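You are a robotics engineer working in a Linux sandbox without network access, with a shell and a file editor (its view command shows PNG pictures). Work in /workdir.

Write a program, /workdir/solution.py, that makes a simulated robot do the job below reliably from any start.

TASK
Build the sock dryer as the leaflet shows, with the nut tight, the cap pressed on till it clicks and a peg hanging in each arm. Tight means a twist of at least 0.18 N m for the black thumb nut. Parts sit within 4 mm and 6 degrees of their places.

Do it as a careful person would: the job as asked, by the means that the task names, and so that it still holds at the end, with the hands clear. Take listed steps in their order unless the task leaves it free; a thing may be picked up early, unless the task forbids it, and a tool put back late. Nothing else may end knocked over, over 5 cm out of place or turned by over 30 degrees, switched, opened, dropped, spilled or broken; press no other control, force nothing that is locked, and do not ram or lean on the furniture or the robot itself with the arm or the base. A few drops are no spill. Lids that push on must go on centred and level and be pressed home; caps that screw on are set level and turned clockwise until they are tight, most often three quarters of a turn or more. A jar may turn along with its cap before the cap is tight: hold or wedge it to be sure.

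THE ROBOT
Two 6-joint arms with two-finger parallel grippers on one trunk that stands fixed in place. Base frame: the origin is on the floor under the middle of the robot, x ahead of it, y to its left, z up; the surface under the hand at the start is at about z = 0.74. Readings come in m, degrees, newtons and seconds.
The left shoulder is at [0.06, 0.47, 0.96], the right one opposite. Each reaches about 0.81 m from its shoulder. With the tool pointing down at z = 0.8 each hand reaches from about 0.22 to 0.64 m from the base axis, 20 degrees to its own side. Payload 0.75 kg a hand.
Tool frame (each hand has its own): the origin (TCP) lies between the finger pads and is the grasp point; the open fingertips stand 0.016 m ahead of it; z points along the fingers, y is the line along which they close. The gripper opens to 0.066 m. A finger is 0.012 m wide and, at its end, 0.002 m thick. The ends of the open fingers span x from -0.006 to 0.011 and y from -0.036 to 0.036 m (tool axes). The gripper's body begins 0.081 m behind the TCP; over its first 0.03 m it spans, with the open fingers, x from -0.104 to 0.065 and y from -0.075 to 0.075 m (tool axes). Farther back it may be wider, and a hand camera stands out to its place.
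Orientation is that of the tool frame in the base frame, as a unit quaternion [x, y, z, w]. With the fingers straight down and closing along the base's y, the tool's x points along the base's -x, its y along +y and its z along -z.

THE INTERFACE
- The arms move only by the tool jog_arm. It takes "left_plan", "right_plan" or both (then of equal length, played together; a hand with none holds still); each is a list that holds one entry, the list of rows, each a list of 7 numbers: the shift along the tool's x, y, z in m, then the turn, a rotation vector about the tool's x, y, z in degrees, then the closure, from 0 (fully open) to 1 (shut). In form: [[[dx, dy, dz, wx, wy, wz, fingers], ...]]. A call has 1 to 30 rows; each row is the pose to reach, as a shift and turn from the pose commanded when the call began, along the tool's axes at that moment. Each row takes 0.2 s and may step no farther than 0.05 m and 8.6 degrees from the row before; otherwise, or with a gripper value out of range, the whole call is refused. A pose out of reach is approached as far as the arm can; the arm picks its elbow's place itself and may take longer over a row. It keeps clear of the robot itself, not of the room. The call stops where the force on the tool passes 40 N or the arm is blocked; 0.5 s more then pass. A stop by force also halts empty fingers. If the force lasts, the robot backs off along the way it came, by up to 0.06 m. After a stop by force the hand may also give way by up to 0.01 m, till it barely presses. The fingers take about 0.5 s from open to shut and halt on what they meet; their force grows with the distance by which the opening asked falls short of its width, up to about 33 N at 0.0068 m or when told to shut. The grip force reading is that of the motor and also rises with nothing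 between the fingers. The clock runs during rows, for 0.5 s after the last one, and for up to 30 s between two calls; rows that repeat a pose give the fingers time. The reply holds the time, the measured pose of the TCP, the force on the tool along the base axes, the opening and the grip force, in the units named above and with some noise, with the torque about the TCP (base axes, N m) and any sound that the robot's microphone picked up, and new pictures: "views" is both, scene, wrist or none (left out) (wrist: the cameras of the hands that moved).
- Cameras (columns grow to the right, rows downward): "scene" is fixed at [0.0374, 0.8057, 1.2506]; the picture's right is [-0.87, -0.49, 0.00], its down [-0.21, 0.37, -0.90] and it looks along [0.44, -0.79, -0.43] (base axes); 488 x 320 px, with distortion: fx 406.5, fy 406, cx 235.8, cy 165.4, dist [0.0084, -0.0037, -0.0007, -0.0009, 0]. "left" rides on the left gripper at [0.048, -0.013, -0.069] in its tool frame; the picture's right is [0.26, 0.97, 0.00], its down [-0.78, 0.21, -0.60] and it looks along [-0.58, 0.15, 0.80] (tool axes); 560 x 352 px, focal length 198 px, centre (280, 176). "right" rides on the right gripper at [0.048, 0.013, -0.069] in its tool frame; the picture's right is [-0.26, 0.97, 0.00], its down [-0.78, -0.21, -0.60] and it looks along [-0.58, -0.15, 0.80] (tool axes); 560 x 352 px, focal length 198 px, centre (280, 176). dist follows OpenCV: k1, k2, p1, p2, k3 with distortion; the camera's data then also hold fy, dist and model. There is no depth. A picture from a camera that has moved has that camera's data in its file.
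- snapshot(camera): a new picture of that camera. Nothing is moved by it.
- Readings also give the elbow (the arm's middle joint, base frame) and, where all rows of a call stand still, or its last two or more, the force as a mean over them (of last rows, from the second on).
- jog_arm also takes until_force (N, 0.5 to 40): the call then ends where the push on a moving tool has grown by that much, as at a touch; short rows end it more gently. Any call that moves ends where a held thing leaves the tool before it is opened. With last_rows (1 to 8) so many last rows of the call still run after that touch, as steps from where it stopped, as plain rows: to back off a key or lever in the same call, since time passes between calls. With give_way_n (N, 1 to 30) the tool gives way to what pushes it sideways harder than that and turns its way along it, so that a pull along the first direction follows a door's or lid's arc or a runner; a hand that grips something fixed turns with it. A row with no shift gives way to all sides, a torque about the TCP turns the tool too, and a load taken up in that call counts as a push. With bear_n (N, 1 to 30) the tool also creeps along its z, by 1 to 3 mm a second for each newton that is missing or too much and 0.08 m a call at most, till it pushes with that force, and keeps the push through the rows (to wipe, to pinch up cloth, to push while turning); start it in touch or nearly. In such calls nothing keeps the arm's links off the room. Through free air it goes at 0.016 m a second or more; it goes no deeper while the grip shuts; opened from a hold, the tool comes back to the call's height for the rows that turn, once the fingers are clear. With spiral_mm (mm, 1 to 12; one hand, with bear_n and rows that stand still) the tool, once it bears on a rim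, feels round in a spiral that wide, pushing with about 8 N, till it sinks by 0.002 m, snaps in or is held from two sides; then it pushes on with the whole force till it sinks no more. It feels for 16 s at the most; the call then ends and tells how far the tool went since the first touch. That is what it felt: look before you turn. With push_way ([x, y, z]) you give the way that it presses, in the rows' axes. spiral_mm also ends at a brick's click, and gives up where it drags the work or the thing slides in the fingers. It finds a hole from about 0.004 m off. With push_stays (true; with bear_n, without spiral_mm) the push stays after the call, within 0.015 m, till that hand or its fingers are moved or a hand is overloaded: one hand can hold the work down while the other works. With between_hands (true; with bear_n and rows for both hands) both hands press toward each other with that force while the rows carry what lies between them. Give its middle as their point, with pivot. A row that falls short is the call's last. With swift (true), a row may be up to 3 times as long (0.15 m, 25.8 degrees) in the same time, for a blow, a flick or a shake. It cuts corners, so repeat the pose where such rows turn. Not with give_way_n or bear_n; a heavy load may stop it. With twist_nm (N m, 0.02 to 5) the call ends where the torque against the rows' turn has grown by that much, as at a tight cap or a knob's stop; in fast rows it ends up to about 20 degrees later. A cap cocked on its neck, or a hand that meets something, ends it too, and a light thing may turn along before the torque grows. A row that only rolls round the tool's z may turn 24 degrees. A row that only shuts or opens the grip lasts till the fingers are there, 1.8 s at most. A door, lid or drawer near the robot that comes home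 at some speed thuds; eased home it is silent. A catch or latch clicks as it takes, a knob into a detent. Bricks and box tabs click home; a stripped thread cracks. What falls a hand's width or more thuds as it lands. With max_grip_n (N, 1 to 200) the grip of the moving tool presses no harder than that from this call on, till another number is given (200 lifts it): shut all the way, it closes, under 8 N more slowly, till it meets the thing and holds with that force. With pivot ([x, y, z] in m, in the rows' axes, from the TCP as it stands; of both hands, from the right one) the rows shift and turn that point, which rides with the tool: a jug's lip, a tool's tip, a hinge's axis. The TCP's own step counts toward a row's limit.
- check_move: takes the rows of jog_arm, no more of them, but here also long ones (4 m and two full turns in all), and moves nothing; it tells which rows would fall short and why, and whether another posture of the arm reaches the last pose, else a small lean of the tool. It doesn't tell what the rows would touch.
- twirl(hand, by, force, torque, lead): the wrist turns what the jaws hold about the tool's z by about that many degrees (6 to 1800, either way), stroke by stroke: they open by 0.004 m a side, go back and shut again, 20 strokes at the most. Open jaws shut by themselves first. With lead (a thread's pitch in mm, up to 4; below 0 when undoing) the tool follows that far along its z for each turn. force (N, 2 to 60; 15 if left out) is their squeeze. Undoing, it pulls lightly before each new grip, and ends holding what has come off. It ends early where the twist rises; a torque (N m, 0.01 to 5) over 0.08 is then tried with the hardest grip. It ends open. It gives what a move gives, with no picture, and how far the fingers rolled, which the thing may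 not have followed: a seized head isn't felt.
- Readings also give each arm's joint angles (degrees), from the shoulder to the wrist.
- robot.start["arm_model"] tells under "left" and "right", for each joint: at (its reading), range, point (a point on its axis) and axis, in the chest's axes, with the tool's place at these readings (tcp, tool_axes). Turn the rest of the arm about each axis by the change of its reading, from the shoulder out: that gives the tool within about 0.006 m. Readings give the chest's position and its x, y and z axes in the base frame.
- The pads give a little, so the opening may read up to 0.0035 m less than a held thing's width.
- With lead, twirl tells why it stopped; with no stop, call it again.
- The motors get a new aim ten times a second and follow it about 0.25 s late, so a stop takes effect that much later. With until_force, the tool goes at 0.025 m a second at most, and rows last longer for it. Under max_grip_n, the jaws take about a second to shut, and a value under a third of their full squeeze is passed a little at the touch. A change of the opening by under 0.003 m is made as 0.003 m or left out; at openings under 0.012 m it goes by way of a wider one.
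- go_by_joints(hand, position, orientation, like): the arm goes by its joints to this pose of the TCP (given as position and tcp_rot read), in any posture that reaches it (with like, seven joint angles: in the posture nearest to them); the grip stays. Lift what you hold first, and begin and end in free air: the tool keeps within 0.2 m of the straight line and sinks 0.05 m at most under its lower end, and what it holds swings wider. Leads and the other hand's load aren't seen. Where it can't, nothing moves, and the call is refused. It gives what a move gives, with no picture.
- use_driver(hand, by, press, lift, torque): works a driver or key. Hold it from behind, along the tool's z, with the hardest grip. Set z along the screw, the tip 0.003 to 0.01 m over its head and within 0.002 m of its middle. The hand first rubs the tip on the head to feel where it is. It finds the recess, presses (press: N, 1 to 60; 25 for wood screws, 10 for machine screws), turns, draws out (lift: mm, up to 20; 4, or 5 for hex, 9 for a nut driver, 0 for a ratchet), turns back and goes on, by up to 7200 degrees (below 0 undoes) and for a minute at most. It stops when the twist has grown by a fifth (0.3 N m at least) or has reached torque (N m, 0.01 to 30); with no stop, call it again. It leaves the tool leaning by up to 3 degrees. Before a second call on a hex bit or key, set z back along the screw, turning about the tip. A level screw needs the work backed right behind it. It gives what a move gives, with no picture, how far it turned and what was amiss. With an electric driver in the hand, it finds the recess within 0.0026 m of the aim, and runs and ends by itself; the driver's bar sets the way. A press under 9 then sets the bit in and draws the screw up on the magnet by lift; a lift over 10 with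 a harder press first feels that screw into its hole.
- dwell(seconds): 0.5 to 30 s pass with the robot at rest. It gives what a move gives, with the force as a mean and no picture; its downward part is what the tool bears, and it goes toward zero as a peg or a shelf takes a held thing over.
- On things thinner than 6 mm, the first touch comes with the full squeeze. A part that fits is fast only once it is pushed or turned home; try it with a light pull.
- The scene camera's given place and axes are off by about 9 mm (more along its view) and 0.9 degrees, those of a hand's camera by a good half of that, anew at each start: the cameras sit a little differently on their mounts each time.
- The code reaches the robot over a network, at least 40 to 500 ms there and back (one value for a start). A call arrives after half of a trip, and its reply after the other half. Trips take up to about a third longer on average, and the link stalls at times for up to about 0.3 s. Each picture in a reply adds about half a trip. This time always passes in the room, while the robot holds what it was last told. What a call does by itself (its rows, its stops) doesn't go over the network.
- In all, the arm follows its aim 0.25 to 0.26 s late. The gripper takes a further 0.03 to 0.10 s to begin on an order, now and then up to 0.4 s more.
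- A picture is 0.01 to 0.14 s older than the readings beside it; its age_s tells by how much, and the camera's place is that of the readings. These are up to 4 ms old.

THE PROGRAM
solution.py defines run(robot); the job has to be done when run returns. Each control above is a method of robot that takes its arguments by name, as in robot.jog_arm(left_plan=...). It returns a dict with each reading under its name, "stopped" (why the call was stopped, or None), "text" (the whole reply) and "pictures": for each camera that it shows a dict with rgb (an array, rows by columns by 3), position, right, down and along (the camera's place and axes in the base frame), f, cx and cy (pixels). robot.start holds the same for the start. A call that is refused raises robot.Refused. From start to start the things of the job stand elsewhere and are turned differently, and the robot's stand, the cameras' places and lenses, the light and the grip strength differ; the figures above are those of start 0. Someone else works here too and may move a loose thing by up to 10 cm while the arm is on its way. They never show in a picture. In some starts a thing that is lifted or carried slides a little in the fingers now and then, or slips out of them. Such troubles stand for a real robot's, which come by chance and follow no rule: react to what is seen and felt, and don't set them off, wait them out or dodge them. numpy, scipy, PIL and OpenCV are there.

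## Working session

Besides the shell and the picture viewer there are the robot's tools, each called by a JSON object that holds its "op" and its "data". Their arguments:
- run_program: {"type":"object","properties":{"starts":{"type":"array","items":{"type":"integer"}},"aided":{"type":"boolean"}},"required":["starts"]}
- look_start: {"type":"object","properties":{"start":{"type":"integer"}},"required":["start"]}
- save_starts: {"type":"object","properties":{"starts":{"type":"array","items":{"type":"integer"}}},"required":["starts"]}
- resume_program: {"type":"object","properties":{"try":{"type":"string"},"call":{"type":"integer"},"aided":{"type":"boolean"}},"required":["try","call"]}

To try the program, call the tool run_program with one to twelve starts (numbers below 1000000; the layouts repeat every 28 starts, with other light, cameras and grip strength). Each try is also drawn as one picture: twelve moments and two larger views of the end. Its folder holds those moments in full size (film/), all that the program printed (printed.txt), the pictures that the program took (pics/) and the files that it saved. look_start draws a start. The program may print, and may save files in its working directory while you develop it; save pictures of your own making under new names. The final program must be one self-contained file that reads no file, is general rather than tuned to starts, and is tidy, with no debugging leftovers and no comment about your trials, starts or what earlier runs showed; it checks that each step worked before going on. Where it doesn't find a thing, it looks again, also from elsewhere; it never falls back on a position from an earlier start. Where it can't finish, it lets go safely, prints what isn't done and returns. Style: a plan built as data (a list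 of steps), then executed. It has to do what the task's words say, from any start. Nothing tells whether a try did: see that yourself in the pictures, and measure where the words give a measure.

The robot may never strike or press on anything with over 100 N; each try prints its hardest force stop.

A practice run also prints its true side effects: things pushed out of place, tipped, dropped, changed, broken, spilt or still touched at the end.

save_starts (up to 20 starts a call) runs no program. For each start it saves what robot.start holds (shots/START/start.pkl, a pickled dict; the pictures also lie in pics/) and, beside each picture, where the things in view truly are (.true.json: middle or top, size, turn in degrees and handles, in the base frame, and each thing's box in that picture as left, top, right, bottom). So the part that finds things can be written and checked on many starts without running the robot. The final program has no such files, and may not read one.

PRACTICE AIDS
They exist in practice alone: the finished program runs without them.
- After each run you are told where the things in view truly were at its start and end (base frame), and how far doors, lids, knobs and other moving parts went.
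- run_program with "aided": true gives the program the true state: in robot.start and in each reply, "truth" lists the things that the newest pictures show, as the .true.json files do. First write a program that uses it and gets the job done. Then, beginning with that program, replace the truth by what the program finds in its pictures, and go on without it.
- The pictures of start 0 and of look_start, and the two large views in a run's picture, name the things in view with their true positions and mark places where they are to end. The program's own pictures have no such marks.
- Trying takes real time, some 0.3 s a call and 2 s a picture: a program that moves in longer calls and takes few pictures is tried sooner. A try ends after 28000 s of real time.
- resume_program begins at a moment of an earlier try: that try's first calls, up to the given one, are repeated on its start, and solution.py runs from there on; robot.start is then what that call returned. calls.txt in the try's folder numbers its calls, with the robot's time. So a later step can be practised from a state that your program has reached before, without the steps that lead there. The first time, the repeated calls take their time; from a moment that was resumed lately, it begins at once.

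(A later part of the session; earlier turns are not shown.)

```bash
cd /workdir; export OMP_NUM_THREADS=1 OPENBLAS_NUM_THREADS=1; python3 t68.py "033_*"; grep -h straighten runs/033_*/trace.txt | awk '{if ($3>2||$3<-2) print}'; awk '/^CK 09 /{f=1} f' runs/033_start82/trace.txt | cut -c1-190
```

```text
033_start61 s10@976:a6-3 s10@982:a6+0
      final +0/0.3 +0/0.9 +1/0.4 +0/0.6 +0/0.4 +0/0.9
033_start62 s9@629:a5+3 s9@635:a5+0
      final +0/1.6 +0/1.6 +0/0.3 +0/1.1 -1/0.7 +0/1.1
033_start64 s6@469:a2+3 s7@539:a2+0
      final +0/0.9 +0/0.9 +0/0.9 -2/0.9 +1/1.5 +0/0.2
033_start68 s15@1482:a1+3
      final +3/2.7 +1/1.6 -1/1.1 +0/0.5 +0/1.1 -1/1.3
033_start72 
      final +0/1.1 -1/2.0 +0/1.5 -2/2.1 +0/1.1 +0/0.3
033_start73 
      final +0/1.8 +0/1.3 +0/0.7 -1/1.5 +0/0.8 +0/0.4
033_start78 
      final +1/1.5 +0/0.9 -1/0.7 +0/0.6 +0/0.4 +0/0.3
033_start81 s9@718:a5+6 s9@724:a5+0
      final +0/1.0 +0/0.6 -1/1.1 +0/0.4 +0/0.5 +0/0.5
033_start82 s5@447:a1-3 s6@510:a2+4 s7@552:a2+0 s9@692:a1+0 s9@692:a5+3 s9@698:a5+0
      final -1/0.8 +0/0.4 +0/1.6 +0/0.7 +0/1.0
CK 09 call 699 t 1379 06:59:48
   sight 744  stand 0.00 [-0.5  1.3 -0.8] board 0.86 [593.4  20.4] l 0.5 0.1s
   sight 744  stand 0.00 [-0.5  1.3 -0.8] board 0.75 [593.6  20.5] l 0.6 0.1s
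   sight 744  stand 0.00 [-0.5  1.3 -0.8] board 0.75 [593.5  20.5] l 0.4 0.1s
   sight 744  stand 0.00 [-0.5  1.3 -0.8] board 0.89 [593.4  20.6] l 0.4 0.1s
   sight 744  stand 0.00 [-0.5  1.3 -0.8] board 0.82 [593.7  20.6] l 0.6 0.1s
   sight 744  stand 0.00 [-0.5  1.3 -0.8] board 0.73 [593.8  20.6] l 0.3 0.2s
   sight 744  stand 0.00 [-0.5  1.3 -0.8] board 0.87 [593.6  20.7] l 0.4 0.2s
   sight 744  stand 0.00 [-0.5  1.3 -0.8] board 0.90 [593.4  20.8] l 0.5 0.1s
   sight 744  stand 0.63 [-0.7  1.2 -0.9] board 0.88 [593.4  20.6] r 0.3 0.3s
   sight 744  stand 0.00 [-0.7  1.2 -0.9] board 0.82 [593.4  20.7] r 0.7 0.2s
   sight 744  stand 0.00 [-0.7  1.2 -0.9] board 0.79 [593.6  20.5] r 0.7 0.2s
   sight 744  stand 0.00 [-0.7  1.2 -0.9] board 0.66 [593.4  20.8] r 1.1 0.2s
   sight 744  stand 0.00 [-0.7  1.2 -0.9] board 0.70 [593.6  20.7] r 1.0 0.1s
   sight 744  stand 0.00 [-0.7  1.2 -0.9] board 0.89 [593.4  20.5] r 0.9 0.2s
   gather 744 14 arm:0.72@[0.377 0.42  0.792] up 0.0 missing []
   pick 0.4s left {} skew 0 w 0.0129 0.029 part [0.377 0.42  0.792] pad [-0.025  0.     0.01 ] z [ 0.15  0.   -0.99] q [-13.   9. 137.   4.  28. -20.]
   sight 748 arm 0.12 [-3.3  0.7  2.1 -0.5 -3.3  0.2] stand 0.00 [-0.7  1.2 -0.9] board 0.84 [593.3  20.6] l 0.4 0.7s
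>> 748 arm 6: the arm is not where it was
   sight 760  stand 0.00 [-0.7  1.2 -0.9] board 0.74 [593.5  20.6] l 0.4 0.0s
   sight 760  stand 0.00 [-0.7  1.2 -0.9] board 0.71 [593.3  20.8] l 0.6 0.0s
   sight 760  stand 0.00 [-0.7  1.2 -0.9] board 0.73 [593.3  20.8] l 0.0 0.0s
   sight 760  stand 0.00 [-0.7  1.2 -0.9] board 0.76 [593.4  20.8] l 0.1 0.0s
   gather 760 4 missing ['arm']
   sight 804  stand 0.71 [-1.4  1.6 -0.8] board 0.79 [593.4  20.2] l 1.4 0.1s
   sight 804  stand 0.74 [-1.3  2.6 -0.9] board 0.83 [593.6  20.3] l 0.5 0.2s
   sight 804  stand 0.00 [-1.3  2.6 -0.9] board 0.90 [593.6  20.5] l 0.8 0.2s
   sight 804  stand 0.71 [-0.8  0.8 -0.6] board 0.86 [593.6  20.5] l 0.4 0.2s
   sight 804  stand 0.76 [-0.7  2.1 -0.7] board 0.89 [593.4  20.3] l 0.9 0.2s
   sight 804  stand 0.00 [-0.7  2.1 -0.7] board 0.85 [593.5  20.1] l 0.5 0.1s
   sight 804  stand 0.00 [-0.7  2.1 -0.7] board 0.85 [593.4  20.2] l 0.4 0.1s
   sight 804  stand 0.00 [-0.7  2.1 -0.7] board 0.84 [593.5  20.3] l 1.0 0.1s
   sight 804  stand 0.65 [-1.2  1.3 -1.1] board 0.71 [593.7  20.4] r 0.7 0.2s
   sight 804  stand 0.00 [-1.2  1.3 -1.1] board 0.87 [593.5  20.6] r 0.7 0.2s
   sight 804  stand 0.00 [-1.2  1.3 -1.1] board 0.87 [593.7  20.5] r 0.6 0.1s
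   sight 804  stand 0.00 [-1.2  1.3 -1.1] board 0.76 [593.9  20.7] r 0.8 0.1s
   sight 804  stand 0.60 [-2.   2.2 -0.9] board 0.81 [593.9  20.6] r 0.4 0.1s
   sight 804  stand 0.00 [-2.   2.2 -0.9] board 0.87 [593.6  20.6] r 0.6 0.2s
   gather 804 18 missing ['arm']
   sight 839  stand 0.71 [-2.1  0.8 -1.2] board 0.84 [593.8  20.6] l 0.7 0.3s
   sight 839  stand 0.63 [-1.3  0.  -1.8] board 0.81 [593.9  20.5] l 0.5 0.2s
   sight 839  stand 0.00 [-1.3  0.  -1.8] board 0.78 [594.   20.6] l 1.0 0.1s
   sight 839  stand 0.00 [-1.3  0.  -1.8] board 0.84 [594.   20.9] l 0.8 0.1s
   sight 839  stand 0.00 [-1.3  0.  -1.8] board 0.76 [593.9  20.9] l 0.4 0.1s
   sight 839  stand 0.00 [-1.3  0.  -1.8] board 0.64 [593.8  20.9] l 0.1 0.1s
   sight 839  stand 0.00 [-1.3  0.  -1.8] board 0.82 [593.9  20.7] r 0.5 0.1s
   sight 839  stand 0.72 [-1.8 -0.7 -1.8] board 0.87 [593.8  20.4] r 0.9 0.1s
   sight 839  stand 0.00 [-1.8 -0.7 -1.8] board 0.79 [593.9  20.3] r 0.4 0.2s
   sight 839  stand 0.82 [-1.5  0.  -1.6] board 0.91 [593.7  20.1] r 0.6 0.3s
   sight 839  stand 0.00 [-1.5  0.  -1.6] board 0.87 [593.5  20.1] r 0.4 0.1s
   gather 839 29 arm:0.61@[0.746 0.332 0.749] up 0.1 missing []
   pick 3.1s left {'daring': True} skew 47 w 0.0129 0.058 part [0.746 0.332 0.749] pad [0.042 0.012 0.01 ] z [ 0.57 -0.44 -0.7 ] q [  -0.   65.   50.  -48.   38. -104.]
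   sight 844 arm 0.71 [ 0.5  1.7 -0.9  1.1  0.1  1. ] stand 0.00 [-1.5  0.  -1.6] board 0.84 [593.5  20.3] l 0.8 0.6s
   take 849 left False 0.0129 0.0 [-0.3  0.5  0.8  0.  -0.2  0.2]
>> 849 arm 6: the arm is not between the fingers
   sight 864  stand 0.00 [-1.5  0.  -1.6] board 0.82 [593.6  20.7] l 0.8 0.0s
   sight 864  stand 0.00 [-1.5  0.  -1.6] board 0.74 [593.8  20.7] l 0.3 0.1s
   sight 864  stand 0.00 [-1.5  0.  -1.6] board 0.88 [593.4  20.6] l 0.8 0.0s
   sight 864  stand 0.68 [-0.9  1.8 -1.4] board 0.90 [593.3  20.4] l 0.5 0.1s
   gather 864 4 missing ['arm']
   sight 907  stand 0.00 [-0.9  1.8 -1.4] board 0.87 [593.4  20.6] l 0.6 0.1s
   sight 907  stand 0.00 [-0.9  1.8 -1.4] board 0.77 [593.4  20.7] l 0.2 0.1s
   sight 907  stand 0.00 [-0.9  1.8 -1.4] board 0.68 [593.3  20.7] l 1.1 0.1s
   sight 907  stand 0.00 [-0.9  1.8 -1.4] board 0.87 [593.2  20.6] l 0.3 0.1s
   sight 907  stand 0.00 [-0.9  1.8 -1.4] board 0.80 [593.3  20.6] l 0.3 0.1s
   sight 907  stand 0.61 [-1.1  1.4 -0.5] board 0.85 [593.5  20.4] l 1.2 0.2s
   sight 907  stand 0.00 [-1.1  1.4 -0.5] board 0.86 [593.5  20.4] l 0.1 0.1s
   sight 907  stand 0.71 [-2.4  0.4 -0.7] board 0.84 [593.3  20.6] l 0.6 0.1s
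   sight 907  stand 0.73 [-1.7  0.5 -0.6] board 0.90 [593.4  20.4] r 0.4 0.3s
   sight 907  stand 0.67 [-2.1 -1.2 -0.6] board 0.81 [593.2  20.4] r 0.5 0.2s
   sight 907  stand 0.00 [-2.1 -1.2 -0.6] board 0.66 [593.4  20.4] r 0.3 0.1s
   sight 907  stand 0.76 [-1.6  0.2 -1.1] board 0.79 [593.4  20.4] r 0.1 0.1s
   sight 907  stand 0.00 [-1.6  0.2 -1.1] board 0.86 [593.5  20.5] r 0.3 0.2s
   sight 907  stand 0.75 [-1.9 -0.5 -1.5] board 0.88 [593.2  20.3] r 0.9 0.2s
   gather 907 18 missing ['arm']
   sight 942  stand 0.63 [-2.3  1.8 -2.3] board 0.84 [593.4  20.1] l 1.2 0.2s
   sight 942  stand 0.59 [-0.8  1.4 -2. ] board 0.85 [593.2  19.7] l 0.9 0.2s
   sight 942  stand 0.00 [-0.8  1.4 -2. ] board 0.73 [593.5  19.9] l 1.1 0.1s
   sight 942  stand 0.00 [-0.8  1.4 -2. ] board 0.69 [593.5  20.1] l 0.5 0.1s
   sight 942  stand 0.00 [-0.8  1.4 -2. ] board 0.71 [593.5  20.3] l 0.4 0.1s
   sight 942  stand 0.00 [-0.8  1.4 -2. ] board 0.60 [593.5  20.4] l 0.3 0.1s
   sight 942  stand 0.00 [-0.8  1.4 -2. ] board 0.75 [593.7  20.3] r 0.4 0.1s
   sight 942  stand 0.00 [-0.8  1.4 -2. ] board 0.71 [593.7  20.1] r 0.3 0.1s
   sight 942  stand 0.00 [-0.8  1.4 -2. ] board 0.78 [593.7  20.2] r 0.4 0.1s
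   sight 942  stand 0.66 [-0.8  1.6 -2.2] board 0.83 [593.6  20.4] r 0.7 0.2s
   sight 942  stand 0.69 [-0.8  1.1 -2.1] board 0.77 [593.7  20.6] r 0.6 0.1s
   gather 942 29 missing ['arm']
>> 942 arm 6: no arm can be taken
   sight 986  stand 0.00 [-0.8  1.1 -2.1] board 0.78 [593.9  20.7] l 0.5 0.1s
   sight 986  stand 0.00 [-0.8  1.1 -2.1] board 0.72 [593.8  20.8] l 0.2 0.1s
   sight 986  stand 0.00 [-0.8  1.1 -2.1] board 0.68 [593.7  20.8] l 0.2 0.0s
   sight 986  stand 0.00 [-0.8  1.1 -2.1] board 0.89 [593.5  20.8] l 0.6 0.1s
   sight 986  stand 0.00 [-0.8  1.1 -2.1] board 0.79 [593.5  21. ] l 0.5 0.1s
   sight 986  stand 0.27 [-0.9  0.4 -2. ] board 0.81 [593.5  20.6] l 1.0 0.1s
   sight 986  stand 0.00 [-0.9  0.4 -2. ] board 0.88 [593.5  20.7] l 0.1 0.1s
   sight 986  stand 0.00 [-0.9  0.4 -2. ] board 0.79 [593.7  20.8] l 0.4 0.0s
   sight 986  stand 0.67 [-0.9  1.6 -2.1] board 0.86 [593.7  20.7] r 0.1 0.1s
   sight 986  stand 0.00 [-0.9  1.6 -2.1] board 0.77 [593.8  20.8] r 0.4 0.1s
   sight 986  stand 0.00 [-0.9  1.6 -2.1] board 0.83 [593.7  20.7] r 0.4 0.1s
   sight 986  stand 0.00 [-0.9  1.6 -2.1] board 0.82 [593.9  20.7] r 0.3 0.1s
   sight 986  stand 0.64 [-2.2  2.6 -2.1] board 0.89 [593.9  20.8] r 0.2 0.1s
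   sight 986  stand 0.00 [-2.2  2.6 -2.1] board 0.87 [593.8  20.7] r 0.4 0.1s
   gather 986 14 missing ['arm']
   sight 1021  stand 0.74 [-1.1  0.5 -1.9] board 0.80 [593.7  21.1] l 0.9 0.1s
   sight 1021  stand 0.57 [-1.6  0.8 -1.1] board 0.74 [594.2  20.9] l 1.2 0.1s
   sight 1021  stand 0.00 [-1.6  0.8 -1.1] board 0.77 [594.2  20.9] l 0.9 0.1s
   sight 1021  stand 0.00 [-1.6  0.8 -1.1] board 0.75 [594.   20.9] l 0.5 0.0s
   sight 1021  stand 0.00 [-1.6  0.8 -1.1] board 0.78 [593.9  21. ] l 0.4 0.1s
   sight 1021  stand 0.00 [-1.6  0.8 -1.1] board 0.67 [593.9  21. ] l 0.1 0.0s
   sight 1021  stand 0.00 [-1.6  0.8 -1.1] board 0.74 [594.   20.7] r 0.7 0.0s
   sight 1021  stand 0.00 [-1.6  0.8 -1.1] board 0.77 [593.8  20.6] r 0.8 0.1s
   sight 1021  stand 0.00 [-1.6  0.8 -1.1] board 0.67 [593.9  20.3] r 0.6 0.1s
   sight 1021  stand 0.73 [-2.6  0.1 -1.3] board 0.83 [593.8  20.1] r 0.6 0.2s
   sight 1021  stand 0.72 [-2.2  1.  -1.5] board 0.77 [593.8  19.9] r 0.5 0.1s
   gather 1021 25 missing ['arm']
>> 1021 arm 6: no arm can be taken
   sight 1067  stand 0.71 [-2.8  0.6 -1.5] board 0.84 [593.9  20.1] l 0.3 0.1s
   sight 1067  stand 0.00 [-2.8  0.6 -1.5] board 0.77 [593.9  20.2] l 0.7 0.1s
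   sight 1067  stand 0.00 [-2.8  0.6 -1.5] board 0.87 [593.4  20.5] l 1.2 0.1s
   sight 1067  stand 0.00 [-2.8  0.6 -1.5] board 0.87 [593.4  20.6] l 0.4 0.1s
   sight 1067  stand 0.75 [-1.4  1.8 -1.8] board 0.84 [593.3  20.4] l 0.5 0.3s
   sight 1067  stand 0.67 [-1.4  0.6 -1.4] board 0.78 [592.9  20.3] l 0.7 0.5s
   sight 1067  stand 0.70 [-1.1  0.3 -1. ] board 0.84 [593.2  20.3] l 0.5 0.1s
   sight 1067  stand 0.00 [-1.1  0.3 -1. ] board 0.85 [593.3  20.4] l 0.5 0.1s
   sight 1067  stand 0.70 [-2.5  0.8 -0.8] board 0.83 [593.5  20.5] r 0.4 0.1s
   sight 1067  stand 0.00 [-2.5  0.8 -0.8] board 0.77 [593.8  20.5] r 0.6 0.0s
   sight 1067  stand 0.00 [-2.5  0.8 -0.8] board 0.86 [593.6  20.8] r 0.7 0.1s
   sight 1067  stand 0.67 [-2.8 -0.1 -1.9] board 0.81 [593.6  20.8] r 0.2 0.4s
   sight 1067  stand 0.59 [-3.1  1.7 -2. ] board 0.85 [593.7  20.7] r 0.4 0.1s
   sight 1067  stand 0.00 [-3.1  1.7 -2. ] board 0.89 [593.6  20.6] r 0.5 0.1s
   gather 1067 14 missing ['arm']
   STOP 1093 jog_arm stopped in row 6 (right hand): the force on the tool passed its limit at 40 N (the readings are from after the stop); the commanded pose is now the measured one
>> 1093 arm 6: the right arm was stopped
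   sight 1140  stand 0.71 [-3.3  1.  -1.7] board 0.81 [593.7  20.6] l 0.4 0.1s
   sight 1140  stand 0.78 [-3.4  2.6 -2. ] board 0.85 [593.7  20.7] l 0.2 0.2s
   sight 1140  stand 0.00 [-3.4  2.6 -2. ] board 0.88 [593.4  20.8] l 0.7 0.1s
   sight 1140  stand 0.00 [-3.4  2.6 -2. ] board 0.89 [593.4  20.8] l 0.4 0.1s
   sight 1140  stand 0.00 [-3.4  2.6 -2. ] board 0.80 [593.7  20.9] l 0.6 0.0s
   sight 1140  stand 0.69 [-1.7  0.3 -1.6] board 0.79 [593.5  20.6] l 0.8 0.2s
   sight 1140  stand 0.40 [-0.8  0.3 -1.7] board 0.83 [593.5  20.4] l 0.4 0.1s
   sight 1140  stand 0.75 [-2.2  1.5 -2.3] board 0.88 [593.4  20.4] l 0.5 0.2s
   sight 1140  stand 0.67 [-2.4  0.4 -2.4] board 0.87 [593.5  20.5] r 0.4 0.1s
   sight 1140  stand 0.00 [-2.4  0.4 -2.4] board 0.85 [593.2  20.6] r 0.6 0.1s
   sight 1140  stand 0.00 [-2.4  0.4 -2.4] board 0.86 [593.3  20.9] r 0.8 0.1s
   sight 1140  stand 0.64 [-2.3 -0.4 -2.2] board 0.84 [593.6  20.6] r 1.0 0.1s
   sight 1140  stand 0.55 [-2.1 -0.1 -1.9] board 0.82 [593.8  20.6] r 0.5 0.1s
   sight 1140  stand 0.71 [-1.  -0.6 -2. ] board 0.87 [593.9  20.7] r 0.5 0.1s
   gather 1140 14 missing ['arm']
   sight 1177  stand 0.70 [-1.4  0.  -2. ] board 0.77 [594.   20.8] l 0.5 0.1s
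   sight 1177  stand 0.74 [-1.2  0.3 -2.6] board 0.87 [593.6  20.7] l 0.8 0.2s
   sight 1177  stand 0.00 [-1.2  0.3 -2.6] board 0.84 [593.8  20.9] l 0.7 0.1s
   sight 1177  stand 0.74 [-0.7  1.9 -2.8] board 0.84 [593.8  21. ] l 0.1 0.1s
   sight 1177  stand 0.00 [-0.7  1.9 -2.8] board 0.85 [593.8  20.9] l 0.3 0.1s
   sight 1177  stand 0.00 [-0.7  1.9 -2.8] board 0.00 [593.8  20.9] l 0.0 0.0s
   sight 1177  stand 0.78 [-1.7 -0.6 -3.1] board 0.90 [593.8  20.6] r 0.7 0.1s
   sight 1177  stand 0.00 [-1.7 -0.6 -3.1] board 0.80 [593.5  20.2] r 1.3 0.1s
   sight 1177  stand 0.00 [-1.7 -0.6 -3.1] board 0.82 [593.7  20.2] r 2.0 0.1s
   sight 1177  stand 0.60 [-0.7  0.1 -2.9] board 0.86 [593.5  20.6] r 1.1 0.2s
   sight 1177  stand 0.00 [-0.7  0.1 -2.9] board 0.88 [593.2  20.8] r 1.1 0.1s
   gather 1177 25 arm:0.56@[0.772 0.317 0.749] up 0.0 missing []
   pick 3.2s left {'daring': True} skew 36 w 0.0129 0.052 part [0.772 0.317 0.749] pad [0.039 0.012 0.01 ] z [ 0.56 -0.34 -0.75] q [  -4.   69.   40.  -30.   40. -130.]
   sight 1182 arm 0.64 [ 1.2  1.5 -0.8  2.7  0.1  1.5] stand 0.00 [-0.7  0.1 -2.9] board 0.73 [593.3  20.7] l 1.1 0.7s
>> 1184 arm 6: the left arm cannot reach that far
   pick 3.5s left {'daring': True} skew 43 w 0.0129 0.054 part [0.771 0.317 0.75 ] pad [0.039 0.013 0.01 ] z [ 0.61 -0.32 -0.73] q [ -5.  67.  43. -29.  35.  42.]
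   sight 1190 arm 0.66 [ 1.4  0.6 -1.6 -2.8  1.1 -0.6] stand 0.00 [-0.7  0.1 -2.9] board 0.74 [593.5  20.6] l 0.6 0.8s
   take 1195 left True 0.0129 0.0129 [ 0.5 -0.7  0.3  0.  -0.1 -0.1]
   from_hand 0.3s left (np.int64(1), (array([-0.005,  0.   ,  0.01 ]), np.float64(0.0129)))
   NOTE 1199 heard thud
>> 1199 arm 6: the arm slipped out of the left hand
CK 10 call 1199 t 2536 07:10:36
>> 1199 FAILED 10 arm 6
```

```bash
cd /workdir; ls; wc -l src/*.py; cat mk.py; cat s7.py; cat ed1.py
```

```text
ba0.pkl
bm.py
ck.py
ck_h014.pkl
ck_n019.pkl
conv.py
cr.py
dev.py
e.py
e1.py
e10.py
e11.py
e2.py
e20.py
e21.py
e22.py
e23.py
e24.py
e3.py
e4.py
e5.py
e6.py
e7.py
e8.py
e9.py
ed1.py
ev
ev.py
ev0a.txt
ev0b.txt
ev2.py
ev3.py
ev3s.py
evr.sh
evs.py
evt.py
ex6.py
ex7.py
ex_lib.py
g0000.pkl
geo0.py
kin0.py
lg.py
lib1.py
mk.py
model0.py
mont.py
o1.txt
o2.txt
off.py
old
pics
pv.py
replay.py
runs
s1.py
s2.py
s3.py
s4.py
s5.py
s6.py
s7.py
s8.py
s9.py
sh.py
shim.py
shots
solution.py
src
st.py
start0
t10.py
t11.py
t12.py
t13.py
t14.py
t15.py
t16.py
t17.py
t18.py
t19.py
t20.py
t21.py
t22.py
t23.py
t24.py
t25.py
t26.py
t27.py
t28.py
t29.py
t30.py
t31.py
t32.py
t33.py
t34.py
t35.py
t36.py
t37.py
t38.py
t39.py
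t40.py
t41.py
t42.py
t43.py
t44.py
t45.py
t46.py
t47.py
t48.py
t49.py
t50.py
t51.py
t52.py
t53.py
t54.py
t55.py
t56.py
t57.py
t58.py
t59.py
t60.py
t61.py
t62.py
t63.py
t64.py
t65.py
t66.py
t67.py
t68.py
t69.py
t70.py
t71.py
t72.py
t73.py
t74.py
t75.py
t76.py
t77.py
t78.py
t79.py
t8.py
t80.py
t81.py
t9.py
tab.py
v
vf.py
vw.py
   135 src/a_math.py
   155 src/b_shapes.py
    84 src/c_models.py
   239 src/d_arm.py
   227 src/e_vision.py
   186 src/f_search.py
   389 src/g_plan.py
   252 src/h_work.py
   347 src/i_build.py
    63 src/j_plan.py
  2077 total
import sys,glob,base64
src=''.join(open(f).read() for f in sorted(glob.glob('src/[a-k]_*.py')))
res=base64.b64encode(open(sys.argv[2],'rb').read()).decode() if len(sys.argv)>2 else ''
open('solution.py','w').write(src+open('dev.py').read()+f'\nRESUME={res!r}\n'+open(sys.argv[1]).read())
compile(open('solution.py').read(),'solution.py','exec')
def script(b): steps(b)
def sub(f,a,b,n=1):
    s=open('src/'+f).read(); assert s.count(a)>=1,(f,a); assert n!=1 or s.count(a)==1,(f,a,s.count(a)); open('src/'+f,'w').write(s.replace(a,b))
```

```bash
cd /workdir; cat src/i_build.py
```

```text
# ---------------------------------------------------------------- handling parts

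HOVER = 0.015
SLIPPING = [1, 0.3, 0.6, 0.3, 1, 0.3]
TIGHT, NUT_SEAT, NUT_GRIP = 0.24, 0.9495, 0.0035


def nose(kind):
    """The point of a part that enters first."""
    return np.array([TENON * (kind == 'arm'), 0, SHAPES[kind].corners[:, 2].min()])


def offset(part, goal):
    """Where a part's nose is from that of a goal pose, and by how much the part leans."""
    return (part.T - goal.T)[:3] @ [*nose(part.kind), 1], np.arccos(min(abs(part.T[:3, 2] @ goal.T[:3, 2]), 1))


def tool_over(arm, goal, height):
    """The tool pose that holds the part at a height over its goal."""
    return at(z=height) @ goal.T @ inv(arm.held.local)


class Builder(Workplace):
    """Picks parts up, passes them on and puts them in their seats."""

    def lose(self, part, reason):
        self.loose = [thing for thing in self.loose if thing is not part]
        self.placed = {name: thing for name, thing in self.placed.items() if thing is not part}
        self.vanished = part.ride(None)
        raise Setback(f'the {part.kind} {reason}')

    def close_in(self, arm, part, aim, grasp, width, gap):
        """Moves in on a part and grips it. Tells whether it is held."""
        arm.way_out = arm.T
        arm.fingers(gap)
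        arm.settle(backed(aim, 0.025), 0.002, 2)
        arm.settle(aim, 0.0012, 4)
        if norm(arm.place - aim[:3, 3]) > 0.0025 + 0.0005 * self.setbacks:
            raise Setback(f'something holds the {arm.side} hand off the {part.kind}')
        return arm.take(part, aim, grasp, width)

    def pick(self, part, arm, q, aim, grasp, width, gap):
        self.park(arm.other)
        self.travel_near(arm, q, backed(arm.tool(q)))
        self.open_up(arm)
        expected = part.T
        self.sight(self.snap(arm), part, resting_play(part))
        if part.rating < 0.52:
            self.lose(part, 'is not where it was')
        if not near(expected, part.T, 0.012, 12):
            return
        if not self.close_in(arm, part, part.T @ aim, grasp, width, gap):
            self.lose(part, 'is not between the fingers')
        self.loose.remove(part)
        arm.way_out = at(z=PICK_LIFT) @ arm.T
        arm.glide(arm.way_out)

    def inspect(self, holder, earlier=()):
        """Measures how the part sits in the hand, with both cameras and any earlier pictures. Tells whether it was seen well."""
        part, play = holder.held, gripped_play(holder)
        self.sight([*self.snap(holder, holder.other), *earlier], part, play, strays(play * SLIPPING, TWINS.get(part.kind, ())))
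        return part.rating > 0.58

    def side_view(self, holder, spot, across=(), obstacles=()):
        """A picture by the other hand along the line between the holder's pads, which shows best how the part has slid; or none."""
        x, y, z = holder.T[:3, :3].T
        with suppress(Blocked):
            if self.view(holder.other, spot, 0.12, 25 + 35 * abs(y[2]), [x, z, *across], obstacles):
                return self.snap(holder.other)
        return []

    def watch(self, holder, spot, sweep, vary=False):
        """Inspects the held part from two sides; the other hand stays where it sees a spot, clear of a sweep."""
        whim = [unit(RANDOM.normal(size=3))] * vary
        earlier = self.side_view(holder, spot, whim, sweep)
        self.view(holder.other, spot, 0.11, 25, [unit(picture.place - spot) for picture in earlier] + whim, sweep)
        return self.inspect(holder, earlier)

    def hand_over(self, giver, grasp, width):
        taker, part = giver.other, giver.held
        offer, take = meeting(self.space(), giver, grasp, width) or (None, None)
        self.park(taker)
        self.travel(giver, offer)
        expected, earlier = part.local, self.side_view(giver, part.place)
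        self.travel_near(taker, take, taker.tool(take) @ at(z=-0.05))
        self.open_up(taker)
        if not self.inspect(giver, earlier):
            self.set_down(giver)
        if not near(expected, part.local, 0.006, 10):
            return
        if not self.close_in(taker, part, part.T @ grasp, grasp, width, opening(width)):
            raise Setback(f'the {taker.side} hand missed the {part.kind}')
        giver.held, taker.way_out, giver.way_out = None, None, giver.T @ at(z=-0.05)
        giver.fingers(opening(giver.grip))
        giver.glide(giver.way_out)
        self.open_up(giver)
        self.inspect(taker)

    def set_down(self, arm):
        """Lays the held part on the board, to be found and picked up afresh."""
        self.park(arm.other)
        q = spare_place(self.space(arm), arm)
        self.travel(arm, None if q is None else arm.line(q, [at(z=0.05) @ arm.tool(q)])[-1])
        arm.way_out = arm.T
        arm.follow(arm.line(arm.q, [arm.tool(q)]))
        self.lose(arm.release(opening(arm.grip)), 'needs a new grip')

    def fetch(self, step, seat):
        """Gets a part into a hand that can put it in its seat. Gives that arm, its posture there and the part's pose."""
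        for _ in range(8):
            chooser = Chooser(self.space(), self.arms, step.kind, seat.T, step.depth + HOVER)
            arm = next((arm for arm in self.arms if arm.held), None)
            if not arm:
                parts = [part for part in self.loose if part.kind == step.kind]
                for part in parts if step.kind in ('nut', 'cap') else ():
                    self.put_to_rest(part)
                pick = chooser.from_table(self.space(), parts) or chooser.from_table(self.space(), parts, daring=True) \
                    or chooser.from_table(self.space(brushed=set(self.things()) - set(parts)), parts, daring=True)
                if not pick:
                    self.loose = [part for part in self.loose if part.kind != step.kind]
                    raise Setback(f'no {step.kind} can be taken')
                self.pick(*pick)
            elif not (move := chooser.from_hand(arm)):
                self.set_down(arm)
            elif move[0]:
                self.hand_over(arm, *move[1])
            else:
                return arm, *move[1]
        raise Setback(f'the {step.kind} does not come to hand')

    def line_up(self, arm, goal, depth, watch):
        """Holds the part just over the mouth of its seat, with the other hand watching."""
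        expected, misses, afresh = arm.held.local, 0, True
        for _ in range(6):
            afresh = not (watch(misses > 0) if afresh else self.inspect(arm)) or goal.base.kind == 'arm' and goal.base.rating < 0.5
            misses += afresh
            if misses == 3:
                arm.glide(arm.way_out)
                self.set_down(arm)
            if not afresh:
                if not near(expected, arm.held.local, 0.006, 8):
                    raise Setback(f'the {arm.held.kind} has shifted in the hand')
                shift, lean = offset(arm.held, goal)
                arm.settle(tool_over(arm, goal, depth + 0.004), 0.0006, 4)
                if norm((shift - [0, 0, depth + 0.004]) * [1, 1, 0.5]) < 0.002 and lean < 3 * DEG:
                    break

    def rub(self, arm, goal, aside, deeper):
        """Sweeps the part's nose over the mouth under a light push, the way that the arm is soft, on lines to either side."""
        middle = tool_over(arm, goal, offset(arm.held, goal)[0][2] - deeper)
        outward = unit((goal.place - arm.shoulder[:3, 3]) * [1, 1, 0])
        point = (middle @ arm.held.local @ [*nose(arm.held.kind), 1])[:3]
        arm.glide(*[at(*out * aside * outward + across * 0.006 * np.cross(outward, [0, 0, 1])) @ about(point, turn(2, 40 * aside * out * across)) @ middle
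                    for out, across in ((1, 0), (1, 1), (1, -1), (-1, -1), (-1, 1), (-1, 0))], step=0.003)

    def lower(self, arm, goal, depth, stop):
        """Lowers the part to a height over its goal; where it catches, feels round for the way in. Tells whether it got there."""
        part, stalls, height = arm.held, 0, offset(arm.held, goal)[0][2]
        while height > stop + (0.003 if stalls else 0.001) and stalls < 5:
            if stalls > 1:
                entered = part.kind != 'peg' and height < depth - 0.005
                self.rub(arm, goal, 0.0008 * stalls - 0.0012, 0.005 + 0.004 * (stalls - 1) * entered)
            else:
                guided = goal.place[2] + height + nose(part.kind)[2] < HEXAGON_TOP - 0.008 and depth - height > 0.008
                arm.glide(tool_over(arm, goal, max(height - (0.015 if guided else 0.007 if stalls else 0.005), stop - 0.003)), step=0.004)
            shift, _ = offset(part, goal)
            sank, height = shift[2] < height - 0.001, shift[2]
            if stalls > 1 and sank:
                part.local = inv(arm.T) @ at(*-shift[:2]) @ part.T
            elif stalls < 2 and height > depth - 0.003:
                arm.amend(arm.line(arm.q, [at(*-shift[:2]) @ arm.T])[-1])
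            stalls = 0 if sank else stalls + 1
        arm.follow([arm.q])
        return stalls < 5

    def straighten(self, arm, spoke):
        """Draws an arm of the dryer that has been pushed aside back in line, by the peg that is held in it."""
        aim = arm.T
        for _ in range(3):
            swivel = six(inv(spoke.home) @ spoke.local)[5]
            if abs(swivel) > 2 * DEG and spoke.rating > 0.6:
                aim = at(*-np.clip((RING - TENON) * swivel, -0.008, 0.008) * spoke.T[:3, 1]) @ aim
                arm.glide(aim, step=0.003)
                self.inspect(arm)
        arm.follow([arm.q])

    def relax(self, arm):
        arm.push([arm.T], PAD, [np.zeros(3)])

    def press(self, arm):
        """Pushes the held part down, harder and harder, till it clicks."""
        tool, point = arm.T, carry(arm.held.local, nose(arm.held.kind)[None])[0]
        for force in (7, 10, 13, 16, 19, 22):
            if arm.heard_click() or not arm.push([tool] * 3, point, [(0, 0, -force)] * 3):
                break
        self.relax(arm)
        if not arm.heard_click():
            raise Setback(f'the {arm.held.kind} does not click')

    def accept(self, step, part, goal):
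        """Counts a part as placed if it was seen in its seat, and heard to click where it has to."""
        shift, lean = (part.T - goal.T) @ SLACK[part.kind][0][:, 3], offset(part, goal)[1]
        if self.arms[0].heard_click() if step.snap else part.rating > 0.5 and norm(shift) < 0.0035 and lean < 10 * DEG:
            part.ride(goal.base)
            part.home = goal.local
            if step.kind != 'peg':
                part.local = part.home = step.seat
            self.placed[step.name] = part
        return step.name in self.placed

    def look_at_seat(self, step, seat):
        """Looks for a part that has left the hand in its seat, or caught above it."""
        pictures = []
        for arm in self.arms:
            self.park(arm.other)
            if self.view(arm, seat.place + [0, 0, step.depth / 2], 0.14 + step.depth / 3, 40):
                pictures += self.snap(arm)
        heights, yaws = grid(np.arange(0, step.depth + 0.004, 0.005), [0, 45, 90, 135] if step.kind == 'peg' else [0])
        part = Thing(step.kind, seat.local, seat.base)
        self.sight(pictures, part, 2 * seated_play(part), at(z=heights) @ turn(2, yaws * DEG))
        if not self.accept(step, part, seat) and part.rating > 0.7:
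            self.loose.append(part.ride(self.board))

    def install(self, step):
        """Puts a part in its seat."""
        seat = Body(step.seat, self.placed.get(step.base, self.stand))
        if self.vanished and norm((self.vanished.place - seat.place)[:2]) < 0.04:
            self.look_at_seat(step, seat)
        if self.missing(step.kind) and not any(arm.held for arm in self.arms):
            self.look_for(step.kind)
        self.vanished = None
        if step.name in self.placed:
            return
        arm, q, goal = self.fetch(step, seat)
        stop = goal[2, 3] - seat.place[2]
        goal = Body(at(z=-stop) @ goal).ride(seat.base)
        self.park(arm.other)
        self.travel_near(arm, q, tool_over(arm, goal, step.depth + HOVER))
        arm.way_out, arm.sounds, arm.other.sounds = arm.T, '', ''
        sweep = [arm.points(p, OPEN) for p in arm.line(q, [backed(arm.tool(q)), arm.tool(q), at(z=step.depth) @ arm.tool(q)], 0.04)]
        mouth = (at(z=step.depth + 0.004) @ goal.T @ [*nose(step.kind), 1])[:3]
        for _ in range(3):
            self.line_up(arm, goal, step.depth, partial(self.watch, arm, mouth, sweep))
            down = self.lower(arm, goal, step.depth, stop + step.snap)
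            if step.snap and arm.heard_click():
                break
            if down and (self.inspect(arm) or self.watch(arm, arm.held.place, sweep) or arm.held.rating > 0.5):
                shift, _ = offset(arm.held, goal)
                if shift[2] < stop + step.snap + 0.004 and norm(shift[:2]) < 0.008:
                    break
            arm.glide(at(z=step.depth + 0.005 - offset(arm.held, goal)[0][2]) @ arm.T)
        else:
            raise Setback(f'the {step.kind} does not go in')
        if step.snap:
            self.press(arm)
        if goal.base.kind == 'arm':
            self.straighten(arm, goal.base)
        arm.way_out = backed(arm.T)
        part = arm.release(opening(arm.grip, RELEASE_ROOM))
        arm.glide(arm.way_out)
        self.open_up(arm)
        part.base, part.local = goal.base, goal.local
        self.sight(self.snap(arm, arm.other), part, 2 * seated_play(part))
        if not self.accept(step, part, goal):
            self.lose(part, 'is not seen in its seat')

    def brace(self, arm, q):
        """Holds the stand down with the shut fingers."""
        if q is None:
            raise Setback(f'the {arm.side} hand cannot hold the stand')
        self.travel_near(arm, q, backed(arm.tool(q)))
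        self.open_up(arm)
        on_stand = inv(self.stand.T) @ arm.tool(q)
        self.sight(self.snap(arm))
        arm.way_out = arm.T
        arm.fingers(0.001)
        arm.settle(self.stand.T @ on_stand, 0.0015)
        for sink in (0.004, 0.008):
            arm.glide(at(z=-sink) @ self.stand.T @ on_stand)
        arm.push([arm.T] * 3, PAD + [0, 0, 0.005], [(0, 0, -16)] * 3)

    def wind(self, arm, nut, path, twists):
        """Turns the gripped nut along a swing, in smaller steps once it resists, and notes the twists. Tells whether it is tight."""
        done, rise = 0, 0
        while done < len(path) - 1:
            last = min(done + (1 if rise > 0.08 else 5), len(path) - 1)
            arm.go(path[last:done:-3][::-1])
            twists.append(arm.twist(nut.place))
            done, idle = last, np.clip(np.median(twists), 0.03, 0.12)
            rise = twists[-1] - idle
            if rise > TIGHT or len(twists) > 12 and min(twists[-12:]) - idle > TIGHT - 0.04:
                arm.call('dwell', seconds=0.5)
                if arm.twist(nut.place) > TIGHT - 0.01:
                    return True
        return False

    def tighten(self, step):
        """Turns the nut down in swings of the hand, while the other hand holds the stand."""
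        nut, choices = self.placed[step.base], []
        space = self.space().without(nut)
        for arm in self.arms:
            cost, swing = swings(space, arm, (*nut.place[:2], NUT_SEAT + NUT_GRIP))
            if swing:
                other_cost, q = bracing(space.plus(*[arm.points(q, OPEN) for q in swing[0][::2]]), arm.other, self.stand.T)
                choices.append((cost + other_cost, arm, swing, q))
        if not choices:
            raise Setback('no hand can swing round the nut')
        cost, arm, (path, headings, tilt, roll), q = min(choices, key=lambda choice: choice[0])
        self.park(arm)
        self.brace(arm.other, q)
        self.travel_near(arm, path[0], backed(arm.tool(path[0])))
        arm.way_out, twists = arm.T, []
        for stroke in range(int(10 * 360 / np.ptp(headings))):
            if stroke % 2 == 0:
                self.open_up(arm)
                self.sight(self.snap(arm), nut, spread(nut, at(*nut.place), (0.3, 0.3, 1.5), (0.5, 0.5, 1)))
                arm.fingers(0.044)
            path = arm.trace(tool_at(at(*nut.place) @ at(z=NUT_GRIP), np.arange(headings[0], headings[-1] - 1, -2.5), tilt, roll), path[0])
            if path is None:
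                raise Setback('the hand cannot swing round the nut')
            arm.go(path[:np.argmin(norm(path - arm.q)) + 1:3][::-1])
            arm.fingers(0.02)
            tight = self.wind(arm, nut, path, twists)
            self.relax(arm)
            arm.fingers(0.044)
            if tight:
                break
        arm.way_out = backed(arm.T)
        self.recover()
        if not tight:
            raise Setback('the nut does not get tight')
        nut.local = nut.home = at(z=NUT_SEAT)

    def recover(self):
        """Gets both hands out of any tight place, the empty ones first."""
        for arm in sorted(self.arms, key=lambda arm: bool(arm.held)):
            self.vanished, arm.lost = arm.lost or self.vanished, None
            way_out, arm.way_out = arm.way_out, None
            if not arm.held and arm.closure == 1:
                arm.fingers(arm.width + 0.012)
            if arm.held:
                arm.held.base = arm
            if way_out is not None:
                arm.glide(way_out)
                self.open_up(arm)
```

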